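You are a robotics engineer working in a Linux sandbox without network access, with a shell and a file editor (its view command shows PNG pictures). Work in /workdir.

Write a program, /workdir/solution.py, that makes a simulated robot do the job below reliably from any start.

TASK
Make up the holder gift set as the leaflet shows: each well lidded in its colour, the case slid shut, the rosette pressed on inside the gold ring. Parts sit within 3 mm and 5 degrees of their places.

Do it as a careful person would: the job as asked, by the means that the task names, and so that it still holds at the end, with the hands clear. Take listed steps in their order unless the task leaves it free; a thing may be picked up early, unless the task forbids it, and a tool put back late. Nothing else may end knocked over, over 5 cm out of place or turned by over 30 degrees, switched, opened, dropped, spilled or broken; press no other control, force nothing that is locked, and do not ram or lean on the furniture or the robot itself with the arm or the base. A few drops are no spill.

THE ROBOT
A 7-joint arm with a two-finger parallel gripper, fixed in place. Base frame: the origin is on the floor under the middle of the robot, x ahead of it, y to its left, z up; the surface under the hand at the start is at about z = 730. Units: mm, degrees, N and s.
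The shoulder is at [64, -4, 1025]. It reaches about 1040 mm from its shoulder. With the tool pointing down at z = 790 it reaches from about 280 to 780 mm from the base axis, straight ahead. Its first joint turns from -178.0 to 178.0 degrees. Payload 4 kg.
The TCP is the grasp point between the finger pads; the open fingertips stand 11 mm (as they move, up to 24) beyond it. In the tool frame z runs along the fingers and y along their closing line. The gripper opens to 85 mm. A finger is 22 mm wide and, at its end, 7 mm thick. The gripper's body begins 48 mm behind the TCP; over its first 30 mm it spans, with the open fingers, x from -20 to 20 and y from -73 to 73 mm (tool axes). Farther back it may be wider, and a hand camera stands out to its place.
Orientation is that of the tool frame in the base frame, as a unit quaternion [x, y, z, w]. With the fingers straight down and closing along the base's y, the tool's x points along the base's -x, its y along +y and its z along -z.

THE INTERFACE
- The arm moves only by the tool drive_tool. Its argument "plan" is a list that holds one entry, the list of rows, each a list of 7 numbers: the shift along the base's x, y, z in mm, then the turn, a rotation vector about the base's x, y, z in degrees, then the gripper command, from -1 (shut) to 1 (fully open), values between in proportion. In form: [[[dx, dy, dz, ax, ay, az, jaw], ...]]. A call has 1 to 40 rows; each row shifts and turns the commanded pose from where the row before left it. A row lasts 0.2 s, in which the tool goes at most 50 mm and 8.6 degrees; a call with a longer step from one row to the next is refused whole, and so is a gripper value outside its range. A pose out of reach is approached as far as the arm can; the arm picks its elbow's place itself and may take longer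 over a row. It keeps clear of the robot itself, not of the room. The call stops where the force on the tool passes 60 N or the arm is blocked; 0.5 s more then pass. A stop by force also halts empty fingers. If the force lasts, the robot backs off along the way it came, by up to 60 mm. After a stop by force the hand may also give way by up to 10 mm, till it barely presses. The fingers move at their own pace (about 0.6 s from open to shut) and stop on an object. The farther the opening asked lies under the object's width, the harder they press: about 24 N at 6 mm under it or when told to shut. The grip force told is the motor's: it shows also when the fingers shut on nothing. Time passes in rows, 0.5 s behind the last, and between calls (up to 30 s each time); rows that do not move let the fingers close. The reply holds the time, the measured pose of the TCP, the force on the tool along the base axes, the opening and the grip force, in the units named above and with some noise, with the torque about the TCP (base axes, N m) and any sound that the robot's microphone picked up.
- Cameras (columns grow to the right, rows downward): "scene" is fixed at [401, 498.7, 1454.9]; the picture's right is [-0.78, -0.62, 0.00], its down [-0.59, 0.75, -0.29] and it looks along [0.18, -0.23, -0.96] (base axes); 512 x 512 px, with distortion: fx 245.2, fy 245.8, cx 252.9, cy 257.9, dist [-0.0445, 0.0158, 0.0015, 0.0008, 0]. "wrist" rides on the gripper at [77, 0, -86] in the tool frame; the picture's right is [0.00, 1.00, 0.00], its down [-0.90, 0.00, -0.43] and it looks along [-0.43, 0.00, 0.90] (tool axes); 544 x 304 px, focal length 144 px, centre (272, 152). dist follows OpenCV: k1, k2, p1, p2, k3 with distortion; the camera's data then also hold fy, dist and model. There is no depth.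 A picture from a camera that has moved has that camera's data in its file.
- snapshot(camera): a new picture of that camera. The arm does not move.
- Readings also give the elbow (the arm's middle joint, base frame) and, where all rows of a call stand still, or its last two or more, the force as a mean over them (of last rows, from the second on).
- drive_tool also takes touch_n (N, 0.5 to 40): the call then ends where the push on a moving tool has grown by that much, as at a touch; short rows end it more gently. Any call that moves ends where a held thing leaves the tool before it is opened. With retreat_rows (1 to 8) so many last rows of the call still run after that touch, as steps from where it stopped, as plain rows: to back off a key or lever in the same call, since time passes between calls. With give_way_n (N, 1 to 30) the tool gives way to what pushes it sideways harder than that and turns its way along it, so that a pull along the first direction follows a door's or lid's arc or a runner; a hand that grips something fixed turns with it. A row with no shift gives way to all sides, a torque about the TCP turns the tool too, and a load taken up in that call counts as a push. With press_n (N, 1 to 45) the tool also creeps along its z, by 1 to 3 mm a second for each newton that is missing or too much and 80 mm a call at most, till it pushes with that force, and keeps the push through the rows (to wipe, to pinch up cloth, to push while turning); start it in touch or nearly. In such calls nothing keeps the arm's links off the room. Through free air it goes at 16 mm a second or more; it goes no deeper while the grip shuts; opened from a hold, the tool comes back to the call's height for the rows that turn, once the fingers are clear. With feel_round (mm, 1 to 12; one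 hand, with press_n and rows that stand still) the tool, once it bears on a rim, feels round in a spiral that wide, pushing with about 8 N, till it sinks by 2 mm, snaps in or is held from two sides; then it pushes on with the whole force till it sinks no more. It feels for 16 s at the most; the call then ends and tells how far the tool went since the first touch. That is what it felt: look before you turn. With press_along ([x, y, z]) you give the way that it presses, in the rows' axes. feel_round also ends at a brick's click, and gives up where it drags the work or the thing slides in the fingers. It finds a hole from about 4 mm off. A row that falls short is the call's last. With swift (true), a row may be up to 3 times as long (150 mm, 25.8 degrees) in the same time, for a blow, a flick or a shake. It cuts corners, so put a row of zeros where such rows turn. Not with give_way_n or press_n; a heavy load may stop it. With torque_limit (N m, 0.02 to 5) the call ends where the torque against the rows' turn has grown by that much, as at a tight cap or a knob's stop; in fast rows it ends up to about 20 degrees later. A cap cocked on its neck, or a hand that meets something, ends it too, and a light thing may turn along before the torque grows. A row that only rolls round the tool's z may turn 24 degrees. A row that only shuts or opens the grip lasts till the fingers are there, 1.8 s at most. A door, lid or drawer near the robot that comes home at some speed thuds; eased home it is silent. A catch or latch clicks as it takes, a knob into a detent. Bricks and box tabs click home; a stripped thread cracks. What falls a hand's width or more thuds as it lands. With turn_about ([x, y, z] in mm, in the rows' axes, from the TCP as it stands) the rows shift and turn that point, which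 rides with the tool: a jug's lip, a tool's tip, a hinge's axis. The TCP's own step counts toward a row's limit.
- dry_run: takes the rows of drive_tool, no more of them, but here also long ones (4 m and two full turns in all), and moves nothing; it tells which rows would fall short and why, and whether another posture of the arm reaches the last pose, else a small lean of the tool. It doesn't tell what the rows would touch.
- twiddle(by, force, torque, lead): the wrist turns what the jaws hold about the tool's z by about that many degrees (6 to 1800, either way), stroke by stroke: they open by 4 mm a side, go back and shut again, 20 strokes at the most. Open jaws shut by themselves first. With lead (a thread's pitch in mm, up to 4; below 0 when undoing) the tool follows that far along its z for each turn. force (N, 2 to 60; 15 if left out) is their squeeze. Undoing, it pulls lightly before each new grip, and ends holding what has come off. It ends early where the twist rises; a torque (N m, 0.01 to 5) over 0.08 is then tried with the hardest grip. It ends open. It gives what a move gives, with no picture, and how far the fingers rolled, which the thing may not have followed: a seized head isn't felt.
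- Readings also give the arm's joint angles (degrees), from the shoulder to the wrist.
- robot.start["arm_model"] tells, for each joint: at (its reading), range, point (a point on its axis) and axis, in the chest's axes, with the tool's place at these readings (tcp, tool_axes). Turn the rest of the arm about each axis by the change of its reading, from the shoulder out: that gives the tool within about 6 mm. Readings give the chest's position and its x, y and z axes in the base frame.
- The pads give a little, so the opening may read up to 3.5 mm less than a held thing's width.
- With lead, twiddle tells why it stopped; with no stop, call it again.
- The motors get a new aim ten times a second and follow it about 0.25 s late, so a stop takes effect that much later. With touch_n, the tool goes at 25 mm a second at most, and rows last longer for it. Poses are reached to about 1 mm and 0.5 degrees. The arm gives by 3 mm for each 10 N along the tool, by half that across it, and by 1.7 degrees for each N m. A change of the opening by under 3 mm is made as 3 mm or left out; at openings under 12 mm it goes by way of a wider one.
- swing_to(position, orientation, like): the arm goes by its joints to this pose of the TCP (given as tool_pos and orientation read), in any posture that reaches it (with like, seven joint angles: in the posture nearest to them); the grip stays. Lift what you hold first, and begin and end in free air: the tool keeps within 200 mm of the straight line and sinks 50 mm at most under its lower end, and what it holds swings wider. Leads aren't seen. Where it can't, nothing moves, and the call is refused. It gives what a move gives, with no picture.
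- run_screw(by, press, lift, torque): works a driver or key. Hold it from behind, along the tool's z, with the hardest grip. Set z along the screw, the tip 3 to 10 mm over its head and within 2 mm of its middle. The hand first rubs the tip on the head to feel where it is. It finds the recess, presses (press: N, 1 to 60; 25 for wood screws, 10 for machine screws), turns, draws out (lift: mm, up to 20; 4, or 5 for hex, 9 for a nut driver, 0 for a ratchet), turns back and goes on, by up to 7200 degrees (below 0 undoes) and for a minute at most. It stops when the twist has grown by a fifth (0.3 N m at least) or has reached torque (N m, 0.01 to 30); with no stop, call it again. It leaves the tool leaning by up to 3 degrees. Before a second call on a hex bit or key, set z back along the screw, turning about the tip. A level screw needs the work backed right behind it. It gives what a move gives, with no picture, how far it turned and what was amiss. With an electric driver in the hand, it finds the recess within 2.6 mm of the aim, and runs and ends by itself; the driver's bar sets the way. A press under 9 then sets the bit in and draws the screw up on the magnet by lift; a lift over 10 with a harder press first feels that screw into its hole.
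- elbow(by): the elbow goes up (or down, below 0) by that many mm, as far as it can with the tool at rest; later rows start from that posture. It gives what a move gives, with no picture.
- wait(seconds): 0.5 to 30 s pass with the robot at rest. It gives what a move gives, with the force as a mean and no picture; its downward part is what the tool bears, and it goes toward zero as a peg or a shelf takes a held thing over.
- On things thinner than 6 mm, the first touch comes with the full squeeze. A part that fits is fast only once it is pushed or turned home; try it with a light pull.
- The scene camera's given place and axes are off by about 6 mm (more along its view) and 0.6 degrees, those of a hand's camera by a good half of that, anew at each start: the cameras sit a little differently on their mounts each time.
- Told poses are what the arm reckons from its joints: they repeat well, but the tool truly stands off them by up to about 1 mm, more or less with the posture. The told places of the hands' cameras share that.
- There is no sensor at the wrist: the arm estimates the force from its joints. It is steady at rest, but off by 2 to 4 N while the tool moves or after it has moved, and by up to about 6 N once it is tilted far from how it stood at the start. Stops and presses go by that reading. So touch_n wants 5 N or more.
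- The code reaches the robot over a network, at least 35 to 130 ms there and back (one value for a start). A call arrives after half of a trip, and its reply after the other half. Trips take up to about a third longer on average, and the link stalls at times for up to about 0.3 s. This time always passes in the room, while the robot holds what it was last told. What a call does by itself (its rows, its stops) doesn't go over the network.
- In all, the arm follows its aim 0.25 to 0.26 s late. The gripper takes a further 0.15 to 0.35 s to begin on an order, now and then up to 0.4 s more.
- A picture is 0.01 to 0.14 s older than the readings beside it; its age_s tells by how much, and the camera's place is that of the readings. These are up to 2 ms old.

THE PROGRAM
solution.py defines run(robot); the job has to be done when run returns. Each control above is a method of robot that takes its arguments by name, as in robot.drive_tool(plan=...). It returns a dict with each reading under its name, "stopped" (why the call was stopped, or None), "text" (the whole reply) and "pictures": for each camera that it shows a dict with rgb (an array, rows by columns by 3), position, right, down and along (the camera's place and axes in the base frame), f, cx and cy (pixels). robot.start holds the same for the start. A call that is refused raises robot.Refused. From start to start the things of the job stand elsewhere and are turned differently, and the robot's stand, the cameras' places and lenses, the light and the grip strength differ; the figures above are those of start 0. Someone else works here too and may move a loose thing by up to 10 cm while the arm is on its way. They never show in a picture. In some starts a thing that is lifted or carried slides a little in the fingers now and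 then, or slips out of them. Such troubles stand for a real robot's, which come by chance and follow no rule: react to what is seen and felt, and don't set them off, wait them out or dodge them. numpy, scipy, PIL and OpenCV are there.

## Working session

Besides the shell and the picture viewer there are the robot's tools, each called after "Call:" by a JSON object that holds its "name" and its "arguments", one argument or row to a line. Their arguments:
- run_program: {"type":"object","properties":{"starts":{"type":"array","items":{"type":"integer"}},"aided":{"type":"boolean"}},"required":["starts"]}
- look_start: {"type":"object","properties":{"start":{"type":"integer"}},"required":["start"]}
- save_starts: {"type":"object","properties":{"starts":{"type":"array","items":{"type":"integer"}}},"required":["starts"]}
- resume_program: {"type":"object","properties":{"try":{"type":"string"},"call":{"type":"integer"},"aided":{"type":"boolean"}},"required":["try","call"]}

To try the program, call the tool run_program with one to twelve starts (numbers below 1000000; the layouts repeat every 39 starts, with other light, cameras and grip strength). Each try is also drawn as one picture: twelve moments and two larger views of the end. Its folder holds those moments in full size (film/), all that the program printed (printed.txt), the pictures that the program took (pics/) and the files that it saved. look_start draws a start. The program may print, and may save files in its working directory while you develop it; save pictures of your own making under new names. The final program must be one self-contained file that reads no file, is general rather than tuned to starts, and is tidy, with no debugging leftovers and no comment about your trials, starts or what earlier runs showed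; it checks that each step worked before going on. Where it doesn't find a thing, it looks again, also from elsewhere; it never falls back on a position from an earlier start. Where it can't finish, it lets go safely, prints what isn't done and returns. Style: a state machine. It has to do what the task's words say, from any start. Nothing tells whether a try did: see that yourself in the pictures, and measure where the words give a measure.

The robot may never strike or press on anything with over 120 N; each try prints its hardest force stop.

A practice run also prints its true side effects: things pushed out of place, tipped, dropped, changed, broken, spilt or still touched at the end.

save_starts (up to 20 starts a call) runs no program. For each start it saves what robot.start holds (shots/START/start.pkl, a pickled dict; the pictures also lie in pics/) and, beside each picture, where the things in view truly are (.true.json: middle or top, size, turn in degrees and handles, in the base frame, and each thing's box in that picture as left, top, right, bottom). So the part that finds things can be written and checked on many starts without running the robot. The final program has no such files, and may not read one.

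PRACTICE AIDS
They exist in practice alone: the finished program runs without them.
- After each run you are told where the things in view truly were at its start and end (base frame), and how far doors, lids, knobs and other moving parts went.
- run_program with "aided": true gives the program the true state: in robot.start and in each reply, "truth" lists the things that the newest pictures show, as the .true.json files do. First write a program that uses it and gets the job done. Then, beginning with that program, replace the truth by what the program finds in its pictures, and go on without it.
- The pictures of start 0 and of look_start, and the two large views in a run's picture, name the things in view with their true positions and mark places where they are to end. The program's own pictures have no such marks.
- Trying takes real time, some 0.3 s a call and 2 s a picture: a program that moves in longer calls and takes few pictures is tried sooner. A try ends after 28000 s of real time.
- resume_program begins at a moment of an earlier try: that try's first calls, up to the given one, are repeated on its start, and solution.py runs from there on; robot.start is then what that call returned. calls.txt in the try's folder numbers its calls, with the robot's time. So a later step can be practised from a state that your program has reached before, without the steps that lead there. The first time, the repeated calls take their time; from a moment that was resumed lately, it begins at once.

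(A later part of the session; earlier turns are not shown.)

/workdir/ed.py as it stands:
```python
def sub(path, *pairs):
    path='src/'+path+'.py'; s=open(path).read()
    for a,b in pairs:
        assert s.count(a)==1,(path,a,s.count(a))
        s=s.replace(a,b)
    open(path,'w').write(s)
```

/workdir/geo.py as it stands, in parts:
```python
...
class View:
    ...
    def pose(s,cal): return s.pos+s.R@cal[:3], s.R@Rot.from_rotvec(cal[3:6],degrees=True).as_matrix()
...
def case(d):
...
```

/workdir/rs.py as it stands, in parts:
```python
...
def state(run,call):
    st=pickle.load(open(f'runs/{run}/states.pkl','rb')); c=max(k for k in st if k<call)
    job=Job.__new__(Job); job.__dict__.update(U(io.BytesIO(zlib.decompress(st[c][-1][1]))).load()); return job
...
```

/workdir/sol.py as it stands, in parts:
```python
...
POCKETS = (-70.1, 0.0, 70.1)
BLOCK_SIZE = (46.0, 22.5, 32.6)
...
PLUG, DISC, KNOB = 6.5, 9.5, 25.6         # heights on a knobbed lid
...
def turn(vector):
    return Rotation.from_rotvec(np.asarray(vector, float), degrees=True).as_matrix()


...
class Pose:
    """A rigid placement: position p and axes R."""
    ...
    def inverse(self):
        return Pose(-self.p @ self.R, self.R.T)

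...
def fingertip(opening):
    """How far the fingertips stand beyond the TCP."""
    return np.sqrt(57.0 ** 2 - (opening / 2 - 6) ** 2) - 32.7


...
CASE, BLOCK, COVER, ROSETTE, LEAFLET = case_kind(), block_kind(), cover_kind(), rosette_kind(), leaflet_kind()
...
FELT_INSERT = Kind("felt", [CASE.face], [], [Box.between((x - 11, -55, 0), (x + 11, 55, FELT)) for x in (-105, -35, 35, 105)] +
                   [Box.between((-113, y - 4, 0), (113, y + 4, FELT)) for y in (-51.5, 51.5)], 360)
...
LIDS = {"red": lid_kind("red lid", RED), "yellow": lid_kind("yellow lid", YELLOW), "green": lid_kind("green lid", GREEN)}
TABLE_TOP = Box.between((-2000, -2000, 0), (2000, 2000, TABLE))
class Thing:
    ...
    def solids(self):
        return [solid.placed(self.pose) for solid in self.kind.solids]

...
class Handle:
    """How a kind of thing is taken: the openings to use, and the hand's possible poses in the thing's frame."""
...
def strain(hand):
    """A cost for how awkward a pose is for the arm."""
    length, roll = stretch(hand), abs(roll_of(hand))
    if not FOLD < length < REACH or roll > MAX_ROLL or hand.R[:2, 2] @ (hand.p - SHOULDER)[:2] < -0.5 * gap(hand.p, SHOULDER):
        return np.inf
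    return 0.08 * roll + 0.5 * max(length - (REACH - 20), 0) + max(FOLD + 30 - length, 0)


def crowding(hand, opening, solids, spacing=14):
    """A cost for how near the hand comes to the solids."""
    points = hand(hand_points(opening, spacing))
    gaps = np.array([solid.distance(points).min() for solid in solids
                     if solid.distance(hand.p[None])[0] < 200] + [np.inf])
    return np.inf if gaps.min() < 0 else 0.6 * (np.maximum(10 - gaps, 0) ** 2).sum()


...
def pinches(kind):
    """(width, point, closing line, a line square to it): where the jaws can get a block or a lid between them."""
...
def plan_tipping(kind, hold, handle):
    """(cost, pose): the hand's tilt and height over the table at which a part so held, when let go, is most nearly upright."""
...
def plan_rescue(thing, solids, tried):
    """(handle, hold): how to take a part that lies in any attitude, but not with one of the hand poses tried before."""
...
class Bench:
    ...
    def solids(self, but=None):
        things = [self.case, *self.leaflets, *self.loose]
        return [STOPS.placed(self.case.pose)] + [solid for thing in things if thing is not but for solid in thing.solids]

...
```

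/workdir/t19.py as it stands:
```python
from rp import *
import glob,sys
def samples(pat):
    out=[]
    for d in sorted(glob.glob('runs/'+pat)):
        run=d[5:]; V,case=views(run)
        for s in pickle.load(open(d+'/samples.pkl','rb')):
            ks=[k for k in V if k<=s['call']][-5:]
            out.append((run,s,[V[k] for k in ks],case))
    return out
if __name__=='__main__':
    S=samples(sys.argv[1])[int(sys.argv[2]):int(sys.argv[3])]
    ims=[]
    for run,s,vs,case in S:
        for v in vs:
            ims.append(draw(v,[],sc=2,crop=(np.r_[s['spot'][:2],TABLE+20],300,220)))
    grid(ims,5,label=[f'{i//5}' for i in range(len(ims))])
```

```bash
cd /workdir && cat src/f_strays.py && cat rs.py ed.py && cat build.py && cat drop.py
```

```text
# ---------------------------------------------------------------- finding fallen parts

WOOD, PAINT, RIM = range(3)


class Skin:
    """Points on a thing's surface.  Each has a normal, as long as the area that it stands for, and a look."""

    def __init__(self, middle, face, hull, patches):
        self.middle, self.face, self.hull = middle, face, hull - middle
        self.point, self.normal, self.look = (np.concatenate(column) for column in zip(*patches))
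        self.point = self.point - self.middle

    @staticmethod
    def patch(points, normal, area, look):
        return np.array(points, float), np.broadcast_to(normal, np.shape(points)) * area / len(points), np.full(len(points), look)

    @classmethod
    def band(cls, centre, radius, outward, upward, width, look, count=14):
        ring = Outline.ring(centre, radius, -1, BRIGHT, count)
        return cls.patch(ring.point, ring.inward * outward + Z * upward, 2 * np.pi * radius * width, look)


def block_skin():
    half, patches = np.multiply(BLOCK_SIZE, (1, 1, 0.5)), []
    for axis, side in itertools.product(np.eye(3), (-1, 1)):
        for inset, look, area in ((3.5, WOOD, 4 * half.prod() / (half @ axis)), (0, RIM, 30 * half @ (1 - axis))):
            points = Box(Pose(Z * half[2] + side * axis * half), (half - inset) * (1 - axis)).lattice(13)
            points = np.unique(points, axis=0)
            border = (np.abs(points - Z * half[2]) > half - 0.1).sum(1) > 1
            patches.append(Skin.patch(points[border] if look == RIM else points, side * axis, area, look))
    patches += [Skin.band((x, 0, BLOCK_SIZE[2]), WELL_RADIUS, 0, 1, 9, RIM, 18) for x in (-WELL, WELL)]
    return Skin(Z * half[2], 4 * half[0] * half[1], BLOCK.solids[0].lattice(30), patches)


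def lid_skin():
    """Normals are bent away from where the disc would hide the point."""
    bands = ((KNOB, 4, 0, 1, 6, PAINT, 5), (22, 6.5, 1, 0.4, 7, PAINT, 8), (15, 6.5, 0.8, 0.7, 7, PAINT, 8),
             (DISC + 1, 12, 0, 1, 7, PAINT, 10), (DISC, 18.5, 0, 1, 5, PAINT), (8, 21, 1, 0, 5, PAINT, 20), (PLUG, 20.5, 0.7, -0.7, 3, PAINT, 20),
             (3, 18.5, 1, -0.3, 6, WOOD), (0, 16, 0, -1, 6, WOOD), (0, 8, 0, -1, 11, WOOD, 8),
             (DISC, 21, 0, 1, 4, RIM), (0, 18.5, 0, -1, 4, RIM), (KNOB - 0.5, 6, 0, 1, 12, RIM, 10))
    return Skin(Z * 9, np.pi * 21 ** 2, rings([20], 8), [Skin.band(Z * z, *band) for z, *band in bands])


SKINS = {BLOCK: block_skin(), **dict.fromkeys(LIDS.values(), lid_skin())}
QUARTER_TURNS = Rotation.create_group("O").as_matrix()
WOODEN = (BLOCK, COVER, ROSETTE, FITTINGS, *LIDS.values())
# Hue and its spread, least and most saturation, and what else has that colour.
PAINTS = {LIDS["red"]: (-3, 15, 0.35, 2, (FELT_INSERT,)), LIDS["yellow"]: (47, 13, 0.55, 2, (ROSETTE,)),
          LIDS["green"]: (115, 55, 0.15, 2, ()), BLOCK: (0, 0, 0, 0, ())}


class Evidence:
    """For each pixel and look: from -1 if it isn't there, to 1 if it is there and nothing known accounts for it."""

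    def __init__(self, view, kind, bench, known):
        self.view = view
        rows, columns = np.indices(view.clear.shape).reshape(2, -1)
        eye, rays = view.camera.p, np.c_[(np.c_[columns, rows] - view.centre) / view.f, np.ones(len(rows))] @ view.camera.R.T
        owners, solids = zip((None, TABLE_TOP), *((thing.kind, solid) for thing in known for solid in thing.solids))
        depths = np.array([solid.entry(eye, rays) for solid in solids])
        depth, first = np.minimum(depths.min(0), 2000), depths.argmin(0)
        hits = eye + rays * depth[:, None]
        cluttered = (first == 0) & ~bench.lookup(bench.ever_bare, hits)
        wells = sum((first == k) & (solid.distance(hits) > 1) for k, solid in enumerate(solids) if owners[k] is BLOCK)
        wells = np.broadcast_to(wells, len(hits)).reshape(view.clear.shape) > 0
        self.depth = (depth.reshape(wells.shape) + 12 * wells) * view.clear

        image = cv2.GaussianBlur(np.maximum(view.image, 0), (0, 0), 0.6) + 0.1
        hue, saturation, value = shades(image)
        dim = np.clip(8.5 - 10 * value / cv2.dilate(value, np.ones((31, 31))), 0, 1)       # as an empty well is
        layers = []
        for middle, spread, least, most, lookalikes in ((view.eye.case_hue + 17, 12, 0.17, 0.55, WOODEN), PAINTS[kind]):
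            match = np.minimum((spread - np.abs(hue - middle)) / 3, np.minimum(saturation - least, most - saturation) / 0.04)
            explained = cluttered | np.array([owner in (kind, LEAFLET, *lookalikes) for owner in owners])[first]
            explained = cv2.dilate(explained.reshape(hue.shape).astype(np.uint8), np.ones((5, 5)))
            explained = np.where(wells & (kind is not BLOCK) & (not layers), dim, explained)
            layers.append(np.clip(match, -np.clip(value / 0.4 - 0.4, 0, 1), (1 - explained) * np.clip(value / 0.2 - 0.8, 0, 1)))
        layers[PAINT] = np.maximum(layers[PAINT], cv2.dilate(layers[PAINT], np.ones((3, 3))) - 0.6)
        slopes = np.gradient(cv2.GaussianBlur(np.log(image + 0.1), (0, 0), 0.6), axis=(0, 1))
        steepness = np.minimum(np.sqrt(np.square(slopes).sum((0, 3))) / 0.12, 1.3)
        layers.append(steepness - cv2.GaussianBlur(steepness, (0, 0), 6) - 0.1)
        self.layers = cv2.GaussianBlur(np.dstack(layers).astype(np.float32), (0, 0), 0.7)

    def at(self, local, look):
        """The evidence for points of the camera's frame; none where they are hidden."""
        columns, rows = np.moveaxis(np.clip(self.view.pixels(local) + 0.5, 0, np.array(self.depth.shape[::-1]) - 1).astype(int), -1, 0)
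        return self.layers[rows, columns, look] * (local[..., 2] < self.depth[rows, columns] - 1.5) * (local[..., 2] > 20)

    def weigh(self, skin, places, turns):
        """The area by which the picture speaks for the thing lying at each of the poses."""
        camera = self.view.camera.inverse()
        turns = (camera.R @ turns).transpose(0, 2, 1)
        local = skin.point @ turns + camera(places)[:, None]
        facing = -np.einsum("ijk,ijk->ij", skin.normal @ turns, local) / np.sqrt(np.einsum("ijk,ijk->ij", local, local))
        return (np.maximum(facing, 0) * self.at(local, skin.look)).sum(1)


def wells_show(views, pose, blockers):
    """How much darker the pictures are in the wells of a block at this pose than beside them."""
    total = 0.0
    for view, y in itertools.product(views, (-14, -11, 11, 14)):
        sight = pose.inverse()(view.camera.p) - Z * BLOCK_SIZE[2]
        dark, light = (view.colours(pose([(x, y, BLOCK_SIZE[2]) for x in xs]), blockers).sum(1)
                       for xs in ((-29, -22, -15, 15, 22, 29), (-42, -2, 2, 42)))
        if sight[2] > 0 and len(dark) + len(light) > 7:
            total += sight[2] / np.linalg.norm(sight) * (0.88 - np.median(dark) / np.median(light))
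    return total


def find_fallen(views, kind, centre, bench, known):
    """The block or lid that lies in any attitude near a spot, and is none of the known things.

    Random poses are bred: the best are kept and varied by ever less.  The score is the share of its face that shows.
    """
    evidence = [Evidence(view, kind, bench, known) for view in views]
    skin, chance = SKINS[kind], np.random.default_rng()
    walls = [TABLE_TOP] + [solid for thing in known if thing.kind in (CASE, FITTINGS, FELT_INSERT, BLOCK)
                           for solid in thing.solids if solid.distance(centre[None])[0] < 250]

    def weigh(places, turns):
        hull = (skin.hull @ turns.transpose(0, 2, 1) + places[:, None]).reshape(-1, 3)
        sunk = -np.min([wall.distance(hull) for wall in walls], axis=0).reshape(len(places), -1).min(1)
        taken = sum(np.linalg.norm(places - thing.pose(skin.middle), axis=1) < 9 for thing in known if thing.kind is kind)
        return sum(e.weigh(skin, places, turns) for e in evidence) / len(views) / skin.face - 0.04 * np.maximum(sunk - 1, 0) - taken

    spots = table_at(centre)(chance.uniform((-200, -200, 3), (200, 200, 95), (300000, 3)))
    promise = sum(np.maximum(*(e.at(e.view.camera.inverse()(spots), look) for look in (WOOD, PAINT))) for e in evidence)
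    places = spots[np.argsort(-promise)[:1500:5]]
    turns = np.tile(np.eye(3), (len(places), 1, 1))
    for shift, spin, keep in zip(np.geomspace(8, 0.5, 16), np.r_[180, np.geomspace(25, 1, 15)], np.geomspace(300, 4, 16).astype(int)):
        brood = min(1500 // len(places), 30) * 5
        wobble = chance.normal(size=(len(places), brood, 6)) * np.linspace(0, 2, brood)[:, None]
        places = (places[:, None] + shift * wobble[..., :3]).reshape(-1, 3)
        turns = turn(spin * wobble[..., 3:].reshape(-1, 3)) @ np.repeat(turns, brood, axis=0)
        turns[1::5] = turns[1::5] @ chance.choice(QUARTER_TURNS, len(turns[1::5]))
        scores = weigh(places, turns)
        best = scores.reshape(-1, brood).argmax(1) + np.arange(0, len(scores), brood)
        best = best[np.argsort(-scores[best])[:keep]]
        places, turns, scores = places[best], turns[best], scores[best]
    ways = [Pose(places[0], turns[0] @ turn(X * angle)) @ Pose(-skin.middle) for angle in (0, 180)]
    return Thing(kind, max(ways, key=lambda pose: wells_show(views, pose, walls)) if kind is BLOCK else ways[0], scores[0])
"""replay find_fallen: rs.py RUN:CALL ... [-e]"""
import sys,io,zlib,pickle,time,re
from rp import *
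import sol
_KINDS={k.name:k for k in [CASE,BLOCK,COVER,ROSETTE,LEAFLET,EDGE,*LIDS.values()]}
class U(pickle.Unpickler):
    def persistent_load(s,i): return _KINDS[i[1:]] if i[0]=='K' else None if i=='R' else getattr(sol,i[1:])
def state(run,call):
    st=pickle.load(open(f'runs/{run}/states.pkl','rb')); c=max(k for k in st if k<call)
    job=Job.__new__(Job); job.__dict__.update(U(io.BytesIO(zlib.decompress(st[c][-1][1]))).load()); return job
def replay(arg):
    run,call=arg.split(':'); call=int(call); job=state(run,call); V,_=views(run)
    vs=[V[k] for k in V if k<=call][-5:]
    for v in vs: v.eye=job.eye
    b=job.bench; kind=job.step.kind; spot=job.mishaps[-1]
    b.update(vs[-1],spot,230,job.wanted())
    known=[b.case,Thing(FITTINGS,b.case.pose),Thing(FELT_INSERT,b.case.pose),*b.leaflets,*b.loose]+[s.result for s in job.steps if s.result]
    f=find_fallen(vs,kind,spot,b,known); c=f.pose(Z*(16.3 if kind is BLOCK else 12.8))
    ts=[t for v in vs for t in v.truth if ('block' if kind is BLOCK else 'knobbed') in t['name']]
    t=min(ts,key=lambda t:np.linalg.norm(c-t['centre'])); g=min(ts,key=lambda t:gap(spot,np.array(t['centre']))-50*(t['tilt']>3))
    ims=[]
    for v in vs:
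        if '-e' in sys.argv: im=cv2.resize(np.clip(Evidence(v,kind,b,known).layers*127+127,0,255).astype(np.uint8),None,fx=2,fy=2)
        else: im=draw(v,[],sc=2)
        sk=SKINS[kind]; P=f.pose(sk.point+sk.middle); ok=(((sk.normal@f.pose.R.T)*(v.camera.p-P)).sum(1)>0)&(sk.look==RIM)
        for q in v.project(P[ok]): cv2.circle(im,tuple(((q+.5)*2-.5).round().astype(int)),1,(0,255,255),-1)
        w,h=220,170
        cc=(v.project(np.array(g['centre']))*2).astype(int);a=int(np.clip(cc[0]-w//2,0,im.shape[1]-w));bb=int(np.clip(cc[1]-h//2,0,im.shape[0]-h))
        ims.append(im[bb:bb+h,a:a+w].copy())
    return f"{arg} {kind.name} {f.score:.2f} err {(c-t['centre']).round(1)} tilt {f.pose.tilt:.0f}/{t['tilt']} up {(b.frame.R.T@f.pose.R[:,2]).round(1)}",ims
if __name__=='__main__':
    from multiprocessing import Pool
    with Pool(2) as p: R=p.map(replay,[a for a in sys.argv[1:] if ':' in a])
    for r in R: print(r[0])
    grid([i for r in R for i in r[1]],5,label=None)
def sub(path, *pairs):
    path='src/'+path+'.py'; s=open(path).read()
    for a,b in pairs:
        assert s.count(a)==1,(path,a,s.count(a))
        s=s.replace(a,b)
    open(path,'w').write(s)
import sys,glob,re,pickle,base64
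parts=''.join(open(f).read() for f in sorted(glob.glob('src/*.py')))
extra=[]
for a in sys.argv[1:]:
    if a.endswith('.py'): extra.append(open(a).read())
    else:   # RUN:CALL[:STATE]
        run,call,*name=a.split(':'); st=pickle.load(open(f'runs/{run}/states.pkl','rb'))[int(call)]
        n,b=st[0] if not name else next((s for s in st if s[0]==name[0]),(name[0],st[0][1]))
        extra.append(f'\nRESUME=({n!r},{base64.b64encode(b)!r},{call})\n'); print('resume in',n)
clean=''.join(l for l in parts.splitlines(True) if not l.rstrip().endswith('# DEV'))
open('solution.py','w').write(''.join([parts]+extra) if extra else clean)
open('sol.py','w').write(parts+'\ndef note(*a): pass\ndef describe(*a): return ()\ndef truth(*a): return ()\ndef ring_truth(): return ()\ndef checkpoint(*a): pass\n')

# dev: let parts go over the case walls
_carry=Job.carry
_DROPS={}
def carry(job):
    k=job.steps.index(job.step)
    if not _DROPS:
        seed=int(abs(REC.start['pictures']['wrist']['rgb'].astype(int).sum()))%100000; _DROPS['rng']=rng=np.random.default_rng(seed)
        _DROPS['todo']=set() if RESUME else {int(rng.integers(0,3)),*map(int,rng.choice(np.arange(3,9),NLID,replace=False))}
    rng=_DROPS['rng']
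    if k not in _DROPS['todo']: return _carry(job)
    _DROPS['todo'].discard(k)
    job.rise(25); job.held(job.look(1)); F=job.bench.frame
    side=rng.choice(4,p=[.45,.3,.1,.15]); d=rng.uniform(-14,30)
    x,y=((rng.uniform(-100,100),-60+d),(-117+d,rng.uniform(-45,45)),(117-d,rng.uniform(-45,45)),(rng.uniform(-90,90),rng.uniform(-30,30)))[side]
    for _ in range(50):
        goal=flat(*F((x,y,0))[:2],TABLE+105,F.yaw+rng.choice([90,270])+rng.normal()*30)@job.hold
        if strain(goal)<np.inf: break
    job.travel(within_reach(goal)); job.arm.grip(job.handle.gape+8); note('DROP',job.step.kind.name,side,float(d)); job.laden=False
    raise Lost
Job.carry=carry
NLID=2
```

```bash
cd /workdir && sed -n '/^\[14[0-9]\]/,$p' runs/061_start7/notes.txt | cut -c1-220 | head -60; ls runs/061_start7; cat t23.py | head -40
```

```text
[141]   held yellow lid 0.80 2 [1.  0.3 0. ] [ 0. -0.  0.] 14.00 ERR [ 1.3 -0.4  0.3] yaw -0.0 tilt 0
[143] DROP yellow lid 3 -3.47
[143] == recover
[143]   LOST at [ 43.2  27.3 105.3]
[147]   lies ERR [42.4  1.7 81.1] yaw -0.0 tilt 121
[147] == examine
[157]   stray yellow lid 0.45 [-2.2 15.6 43.1] 125.20 ERR [ 0.6  0.  -1.2] yaw -0.0 tilt 121
[157] == rescue
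[157]   rescue 42.00 slope 18.13 [ 2.7 -1.6 -9.5] roll 5.60 [13.3 -4.9 -6. ]
[160]   down [-0.3  0.2 -0. ] [-2.1  0.8  0.9]
[161]   grip 45.30 32.10 [-3.1  4.2 -0.2]
[161] == lay
[161]   lay [-330.  -140.    28.6] slope 50.00 tilt 70.28
[163] == recover
[163]   LOST at [-343.2 -138.1   37.1]
[167]   lies ERR [ 42.1 -27.6   9.5] yaw 0.0 tilt 172
[167] == examine
[177]   stray yellow lid 0.93 [-342.2 -122.6    7.4] 179.84 ERR [ 55.2 -12.1 -37.4] yaw 0.0 tilt 172
[177] == rescue
[177] == finish
calls.txt
film
film.png
log.pkl
notes.txt
pics
printed.txt
solution.py
states.pkl
from t19 import *
import time
S=samples('058*')
run,s,vs,case=S[12]
V=list(views(run)[0].values()); bench=Bench(case); bench.chart(V[5:8])
F=bench.frame
for name,th in [('lid135',Thing(LIDS['red'],F@Pose((20,-88,22),turn(X*-135)))),('lid135 open',Thing(LIDS['red'],F@Pose((-100,-150,22),turn(X*-135)))),('lid180',Thing(LIDS['red'],F@Pose((-100,-150,25.6),turn(X*180)))),
   ('edge',Thing(LIDS['red'],F@Pose((20,-66,21),turn(X*90)))),('blockside',Thing(BLOCK,F@Pose((0,10,34.5),turn(Z*30)@turn(X*90)))),('block180',Thing(BLOCK,F@Pose((-100,-150,32.6),turn(Z*30)@turn(X*180)))),('blockend',Thing(BLOCK,F@Pose((-100,-150,46),turn(Z*30)@turn(Y*90))))]:
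    t=time.time(); p=plan_rescue(th,bench.solids()+[TABLE_TOP],[]); t1=time.time()
    if p is None: print(name,None); continue
    h=th.pose@p[1]; l=plan_laying(th,p[1],p[0],bench,bench.solids())
    print(name,p[0].width,p[1].p,'slope %.0f'%(180-h.tilt),F.R.T@h.R[:,2],'lay',F.inverse()(l.p),'%.0f tilt %.0f'%(180-l.tilt,(l@p[1].inverse()).tilt),'%.1f %.1f'%(t1-t,time.time()-t1))
```

```bash
cd /workdir && python3 build.py dev.py && python3 rs.py 061_start3:128 061_start7:157 061_start7:177 && cat dev.py | head -80
```

```text
061_start3:128 red lid 0.17 err [-0.   0.1 -0.6] tilt 121/121 up [ 0.8  0.3 -0.5]
061_start7:157 yellow lid 0.45 err [ 0.9 -0.8 -1.4] tilt 124/121 up [ 0.3  0.8 -0.6]
061_start7:177 yellow lid 0.93 err [ 30.2 -47.3 -37.6] tilt 179/172 up [ 0.  0. -1.]

# ---- dev wrapper
import pickle as _pk
np.set_printoptions(suppress=True,precision=1,linewidth=200)
class _Rec:
    def __init__(s, r): s.r=r; s.start=r.start; s.Refused=r.Refused; s.log=[('start',{},r.start)]
    def __getattr__(s, n):
        def f(**kw):
            out=getattr(s.r,n)(**kw); s.log.append((n,kw,out))
            if out.get('stopped') and 'changed by as much' not in out['stopped']: note('   STOP',out['stopped'][:110])
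            for l in out['text'].split('\n'):
                if l.startswith('sound') or 'heard' in l: note('   SOUND',l[:100])
            return out
        return f
_notes=[]
def note(*a):
    _notes.append(f"[{len(REC.log)-1+_OFFSET}] "+' '.join(f'{x:.2f}' if isinstance(x,float) else str(x) for x in a))
def describe(pivot, old, new):
    rel = pivot.inverse() @ new @ old.inverse() @ pivot
    return rel.p, turn_of(rel.R)
def truth(thing):
    key={'block':'block','cover':'sliding','rosette':'rosette','case':'case'}.get(thing.kind.name,'knobbed')
    mid={'block':(0,0,16.3),'cover':(4.6,0,5.5),'rosette':(0,0,10.5),'case':(0,0,36.5)}.get(thing.kind.name,(0,0,12.8))
    c=thing.pose(mid); ts=[t for t in (REC.log[-1][2].get('truth') or []) if key in t['name']]
    if not ts: return ()
    t=min(ts,key=lambda t:np.linalg.norm(c-t['centre']))
    return 'ERR',turn(Z*45)@(c-t['centre']),'yaw %.1f'%wrap(thing.pose.yaw-t['yaw'],thing.kind.period or 1e-9),'tilt',t['tilt']
import io,base64,zlib,traceback
_G=globals(); _states={}; _OFFSET=0
_KINDS={k.name:k for k in [CASE,BLOCK,COVER,ROSETTE,LEAFLET,EDGE,*LIDS.values()]}
class _P(_pk.Pickler):
    def persistent_id(s,o):
        if isinstance(o,Kind): return 'K'+o.name
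        if o is REC: return 'R'
        if isinstance(o,type) and _G.get(o.__name__) is o: return 'C'+o.__name__
class _U(_pk.Unpickler):
    def persistent_load(s,i): return _KINDS[i[1:]] if i[0]=='K' else REC if i=='R' else _G[i[1:]]
def checkpoint(job,state):
    note('==',state.__name__)
    f=io.BytesIO(); _P(f).dump({k:v for k,v in job.__dict__.items() if isinstance(v,Pose) or not callable(v)}); _states.setdefault(len(REC.log)-1+_OFFSET,[]).append((state.__name__,zlib.compress(f.getvalue())))
RESUME=None
def restore():
    job=Job(REC); job.__dict__.update(_U(io.BytesIO(zlib.decompress(base64.b64decode(RESUME[1])))).load()); return job
def main(robot):
    job=Job(robot)
    if RESUME:
        job=restore(); job.find_case=getattr(job,RESUME[0])
    job.run()
def run(robot):
    global REC,_OFFSET
    REC=_Rec(robot)
    if RESUME: _OFFSET=RESUME[2]
    try: main(REC)
    finally:
        _pk.dump(REC.log,open('log.pkl','wb')); _pk.dump(_states,open('states.pkl','wb')); open('notes.txt','w').write('\n'.join(_notes)+'\n')
def ring_truth():
    t={x['name']:np.array(x['centre']) for x in REC.log[-1][2].get('truth') or []}
    if 'stick-on rosette' not in t or 'sliding fretwork lid' not in t: return ()
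    return 'TRUE',(turn(Z*45)@(t['stick-on rosette']-t['sliding fretwork lid']))[:2]+(4.6,0)
```

View /workdir/view/v.png

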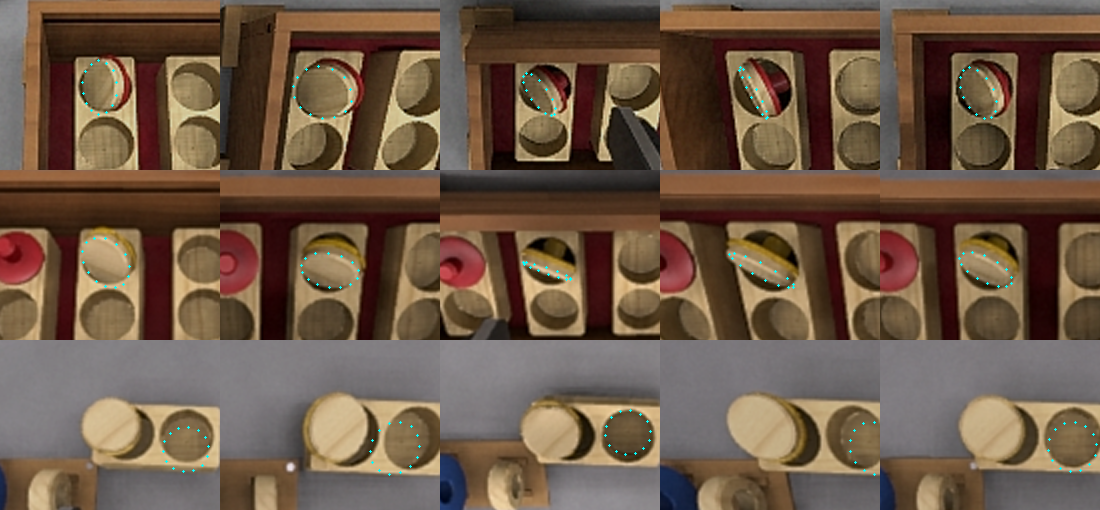

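```bash
cd /workdir && cat > /tmp/e.py <<'EOF'
from ed import sub
sub('g_plan',
('''    """(width, point, closing line, a line square to it): where the jaws can get a block or a lid between them."""
    if kind is BLOCK:
        return [(width, np.array([x, 0, BLOCK_SIZE[2] / 2]) + side * reach, line, side)
                for width, line, other, reach in ((2 * BLOCK_SIZE[1], Y, Z, 4), (BLOCK_SIZE[2], Z, Y, 11))
                for x in (-32, -16, 0, 16, 32) for side in (other, -other)]
    return [(width, Z * z, turn(Z * yaw) @ Y, Z) for width, z in ((14.0, 19.0), (42.0, 8.0)) for yaw in range(0, 180, 10)]
''','''    """Where the jaws can get a block or a lid between them: width, point, closing line, a line square to that, variations.

    A variation tells how far the fingertips stand beside the point, how far beyond it, and how much askew.
    """
    if kind is BLOCK:
        return [(width, np.array([x, 0, BLOCK_SIZE[2] / 2]) + side * reach, line, side, [(0, 3, askew) for askew in (0, -9, 9)])
                for width, line, other, reach in ((2 * BLOCK_SIZE[1], Y, Z, 4), (BLOCK_SIZE[2], Z, Y, 11))
                for x in (-32, -16, 0, 16, 32) for side in (other, -other)]
    by_faces = (DISC + 0.5, Z * DISC / 2, Z, X, [(0, -10, askew) for askew in (0, -10, 10, -20, 20)])
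    return [by_faces] + [(width, Z * z, turn(Z * yaw) @ Y, Z, list(itertools.product((-5, 0, 5), depths, [0])))
                         for width, z, depths in ((14.0, 19.0, (3, 7)), (42.0, 8.0, (-3, 3, 7))) for yaw in range(0, 180, 10)]
'''),
('''    for width, point, line, square in pinches(thing.kind):
        handle = Handle(width, width + 14, width + 10)
        for way, swing, askew in itertools.product((line, -line), range(0, 360, 10), (0, -9, 9) if thing.kind is BLOCK else (0,)):
            axes = turn(way * swing) @ np.c_[np.cross(way, square), way, square] @ turn(X * askew)
            slope = np.degrees(np.arccos(np.clip(-thing.pose.R[2] @ axes[:, 2], -1, 1)))
            if slope < 52:
                for across, depth in ((0, 3),) if thing.kind is BLOCK else itertools.product((-5, 0, 5), (3, 7)):
                    hold = Pose(point + axes @ (across, 0, depth - fingertip(width)), axes)
                    cost = strain(thing.pose @ hold) + 0.4 * slope + 3 * abs(askew) + abs(across) + 30 / depth
                    if cost < np.inf:
                        cost += plan_tipping(thing.kind, hold, handle)[0] + 0.5 * abs(point[0])
                        options.append((cost, (handle, hold)))
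''','''    for width, point, line, square, variations in pinches(thing.kind):
        handle = Handle(width, width + 14, width + 10)
        for way, swing in itertools.product((line, -line), range(0, 360, 10)):
            approach = Pose(point, turn(way * swing) @ np.c_[np.cross(way, square), way, square])
            for across, depth, askew in variations if thing.pose.R[2] @ approach.R[:, 2] < -0.4 else ():
                hold = approach @ Pose((across, 0, depth), turn(X * askew)) @ Pose(Z * -fingertip(width))
                slope = 180 - (thing.pose @ hold).tilt
                cost = strain(thing.pose @ hold) + 0.4 * slope + 3 * abs(askew) + abs(across) + 1.5 * (8 - depth) + 0.5 * abs(point[0])
                if slope < 52 and cost < np.inf:
                    options.append((cost + plan_tipping(thing.kind, hold, handle)[0], (handle, hold)))
'''),
('''        cost = crowding(hand, handle.gape, solids, 8) + crowding(option[1], handle.gape, thing.kind.solids, 8) / 4
''','''        cost = sum(crowding(hand, opening, solids, 8) / 2 for opening in (handle.gape, handle.width))
        cost += crowding(option[1], handle.gape, thing.kind.solids, 8) / 4
'''))
EOF
python3 /tmp/e.py && python3 build.py dev.py && cat > t24.py <<'EOF'
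from rs import *
import time
from multiprocessing import Pool
jobs={r:state(r,c) for r,c in (('061_start3',128),('061_start7',157))}
def one(a):
    r,k,y,az,tilt=a; job=jobs[r]; b=job.bench; C=b.case.pose
    up=turn(Z*az)@turn(Y*tilt)
    if tilt==121: p=np.array([POCKETS[k],y,43])-turn(Z*az)@X*5.5
    elif tilt==180: p=np.array([POCKETS[k],y,38.9+9.5])
    else: p=np.array([POCKETS[k],y,37])+turn(Z*az)@X*-3
    th=Thing(LIDS['red'],C@Pose(p,up)); t=time.time()
    pl=plan_rescue(th,job.solids()+[TABLE_TOP]+Thing(FELT_INSERT,C).solids,[])
    if pl is None: return a,None,time.time()-t
    h=th.pose@pl[1]; tp=plan_tipping(th.kind,pl[1],pl[0])[1]
    return a,(pl[0].width,round(180-h.tilt),round((tp@pl[1].inverse()).tilt)),time.time()-t
A=[(r,k,y,az,121) for r in jobs for k in (0,2) for y in (21.5,-21.5) for az in range(0,360,45)]+[(r,k,y,0,180) for r in jobs for k in (0,2) for y in (21.5,-21.5)]
with Pool(2) as p: R=p.map(one,A)
for i in range(0,len(R),8): print(R[i][0][:3],[r[1] for r in R[i:i+8]],'%.1f'%max(r[2] for r in R[i:i+8]))
EOF
time python3 t24.py; nproc
```

```text
('061_start3', 0, 21.5) [(10.0, 23, 50), (42.0, 1, 70), (42.0, 1, 70), (42.0, 1, 70), (10.0, 21, 50), (42.0, 1, 70), (10.0, 31, 40), (10.0, 31, 40)] 11.3
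('061_start3', 0, -21.5) [(10.0, 31, 40), (42.0, 1, 70), (42.0, 1, 70), (42.0, 1, 70), (10.0, 21, 50), (42.0, 1, 70), (42.0, 1, 70), (42.0, 1, 70)] 13.5
('061_start3', 2, 21.5) [(10.0, 23, 50), (42.0, 9, 80), (42.0, 9, 80), (42.0, 9, 80), (10.0, 31, 40), (10.0, 31, 40), (10.0, 31, 40), (10.0, 31, 40)] 12.0
('061_start3', 2, -21.5) [(10.0, 21, 50), (42.0, 1, 70), (42.0, 1, 70), (42.0, 1, 70), (10.0, 31, 40), (42.0, 1, 70), (42.0, 1, 70), (42.0, 1, 70)] 12.5
('061_start7', 0, 21.5) [None, (42.0, 1, 70), (42.0, 1, 70), (42.0, 1, 70), None, (42.0, 1, 70), (42.0, 1, 70), (42.0, 1, 70)] 19.3
('061_start7', 0, -21.5) [(10.0, 21, 50), (10.0, 28, 50), (42.0, 1, 70), (10.0, 14, 60), (10.0, 21, 50), (10.0, 11, 60), (42.0, 1, 70), (10.0, 23, 50)] 17.7
('061_start7', 2, 21.5) [(10.0, 21, 50), (42.0, 1, 70), (42.0, 1, 70), (42.0, 1, 70), (10.0, 21, 50), (42.0, 1, 70), (42.0, 1, 70), (10.0, 21, 50)] 14.6
('061_start7', 2, -21.5) [(10.0, 21, 50), (42.0, 1, 70), (42.0, 1, 70), (42.0, 1, 70), (10.0, 21, 50), (42.0, 1, 70), (42.0, 1, 70), (42.0, 1, 70)] 15.8
('061_start3', 0, 21.5) [(42.0, 10, 119), (42.0, 0, 129), (42.0, 10, 119), (42.0, 0, 129), (42.0, 0, 129), (42.0, 0, 129), (42.0, 0, 129), (42.0, 0, 129)] 30.6
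2
real	8m10.255s
user	13m46.435s
sys	0m0.221s
```

```bash
cd /workdir && python3 build.py dev.py 061_start3:128:rescue
```

```text
resume in rescue
```

Call:
{"name": "resume_program", "arguments": {
  "try": "061_start3",
  "call": 128,
  "aided": true
}}

```text
start 3: the program ran to its end; ended at 661 s after 212 calls; force stops 0; side effects: none; picture: runs/062_start3/film.png
truly, at the start (base frame, mm): waxed holder block middle [228.0, 536.0, 746.0], turned -173.0 degrees; waxed holder block middle [399.0, 515.0, 746.0], turned 164.0 degrees; waxed holder block middle [352.0, 394.0, 746.0], turned 103.0 degrees; knobbed lid middle [707.0, 263.0, 743.0], turned 78.0 degrees; knobbed lid middle [513.0, 204.0, 743.0], turned -136.0 degrees; knobbed lid middle [552.0, 143.0, 743.0], turned 123.0 degrees; knobbed lid middle [572.0, 657.0, 743.0], turned -143.0 degrees; knobbed lid middle [515.0, 317.0, 743.0], turned -71.0 degrees; knobbed lid middle [442.0, 286.0, 743.0], turned -61.0 degrees; sliding fretwork lid middle [783.0, 109.0, 749.0], turned 82.0 degrees; stick-on rosette middle [380.0, 652.0, 740.0], turned -43.0 degrees; presentation case middle [596.0, 426.0, 766.0], turned -45.0 degrees
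truly, at the end (base frame, mm): waxed holder block middle [597.0, 428.0, 752.0], turned -135.0 degrees; waxed holder block middle [647.0, 378.0, 752.0], turned -135.0 degrees; waxed holder block middle [548.0, 476.0, 752.0], turned 45.0 degrees; knobbed lid middle [631.0, 363.0, 775.0], turned 91.0 degrees; knobbed lid middle [612.0, 444.0, 775.0], turned -121.0 degrees; knobbed lid middle [662.0, 394.0, 775.0], turned 137.0 degrees; knobbed lid middle [534.0, 461.0, 775.0], turned -143.0 degrees; knobbed lid middle [581.0, 413.0, 774.0], turned -56.0 degrees; knobbed lid middle [564.0, 492.0, 775.0], turned 123.0 degrees; sliding fretwork lid middle [783.0, 109.0, 749.0], turned 82.0 degrees; stick-on rosette middle [380.0, 652.0, 740.0], turned -43.0 degrees; presentation case middle [596.0, 427.0, 766.0], turned -45.0 degrees; leaflet middle [859.0, 506.0, 863.0], turned -40.0 degrees
Stopped: no success with: case slid shut
Not done: case slid shut
Not done: rosette pressed on
```

```bash
cd /workdir && head -14 runs/062_start3/notes.txt | cut -c1-200; echo ...; tail -42 runs/062_start3/notes.txt | cut -c1-260 | grep -v choose
```

```text
[128] == rescue
[128]   rescue 10.00 slope 22.70 [-3.9  0.1 -9.2] roll 21.41 [33.4 -5.9  0.5]
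[131]   down [ 0.4  0.6 -0.7] [2.2 0.  1. ]
[132]   grip 11.90 39.70 [ 1.4 -0.2  2.2]
[132] == lay
[132]   lay [ -90. -140.   40.] slope 50.00 tilt 49.72
[139]   lies ERR [-10.8   2.1  18.7] yaw -0.0 tilt 0
[139] == examine
[139] == choose
[139] == approach
[140] red lid on the far well of block 1 cost 16.00 tip 5.00 lean 0.00 roll 0.56
[141]   seen red lid 1.00 [ -69.7 -142.2    0. ] ERR [-0.3 -0.2 -0.2] yaw 0.0 tilt 0
[141] == grasp
[143]   down [ 0.  -0.8 -0.3] [ 2.9 -3.2  1. ]
...
[291] == approach
[292] case slid shut cost 421.88 tip 20.00 lean 0.00 roll -24.83
[293] == hunt
[297] == approach
[298] case slid shut cost 421.88 tip 20.00 lean 0.00 roll -24.84
[299] == hunt
[303] == approach
[304] case slid shut cost 421.66 tip 15.00 lean 0.00 roll -24.94
[305] == hunt
[309] == approach
[310] case slid shut cost 421.63 tip 15.00 lean 0.00 roll -24.95
[311] == hunt
[315] == approach
[316] case slid shut cost 421.88 tip 20.00 lean 0.00 roll -24.53
[317] == hunt
[321] == approach
[322] case slid shut cost 421.88 tip 20.00 lean 0.00 roll -24.49
[323] == hunt
[327] == approach
[328] case slid shut cost 421.88 tip 20.00 lean 0.00 roll -24.65
[329] == hunt
[333] == approach
[334] case slid shut cost 421.88 tip 20.00 lean 0.00 roll -24.67
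[335] == hunt
[339] == finish
```

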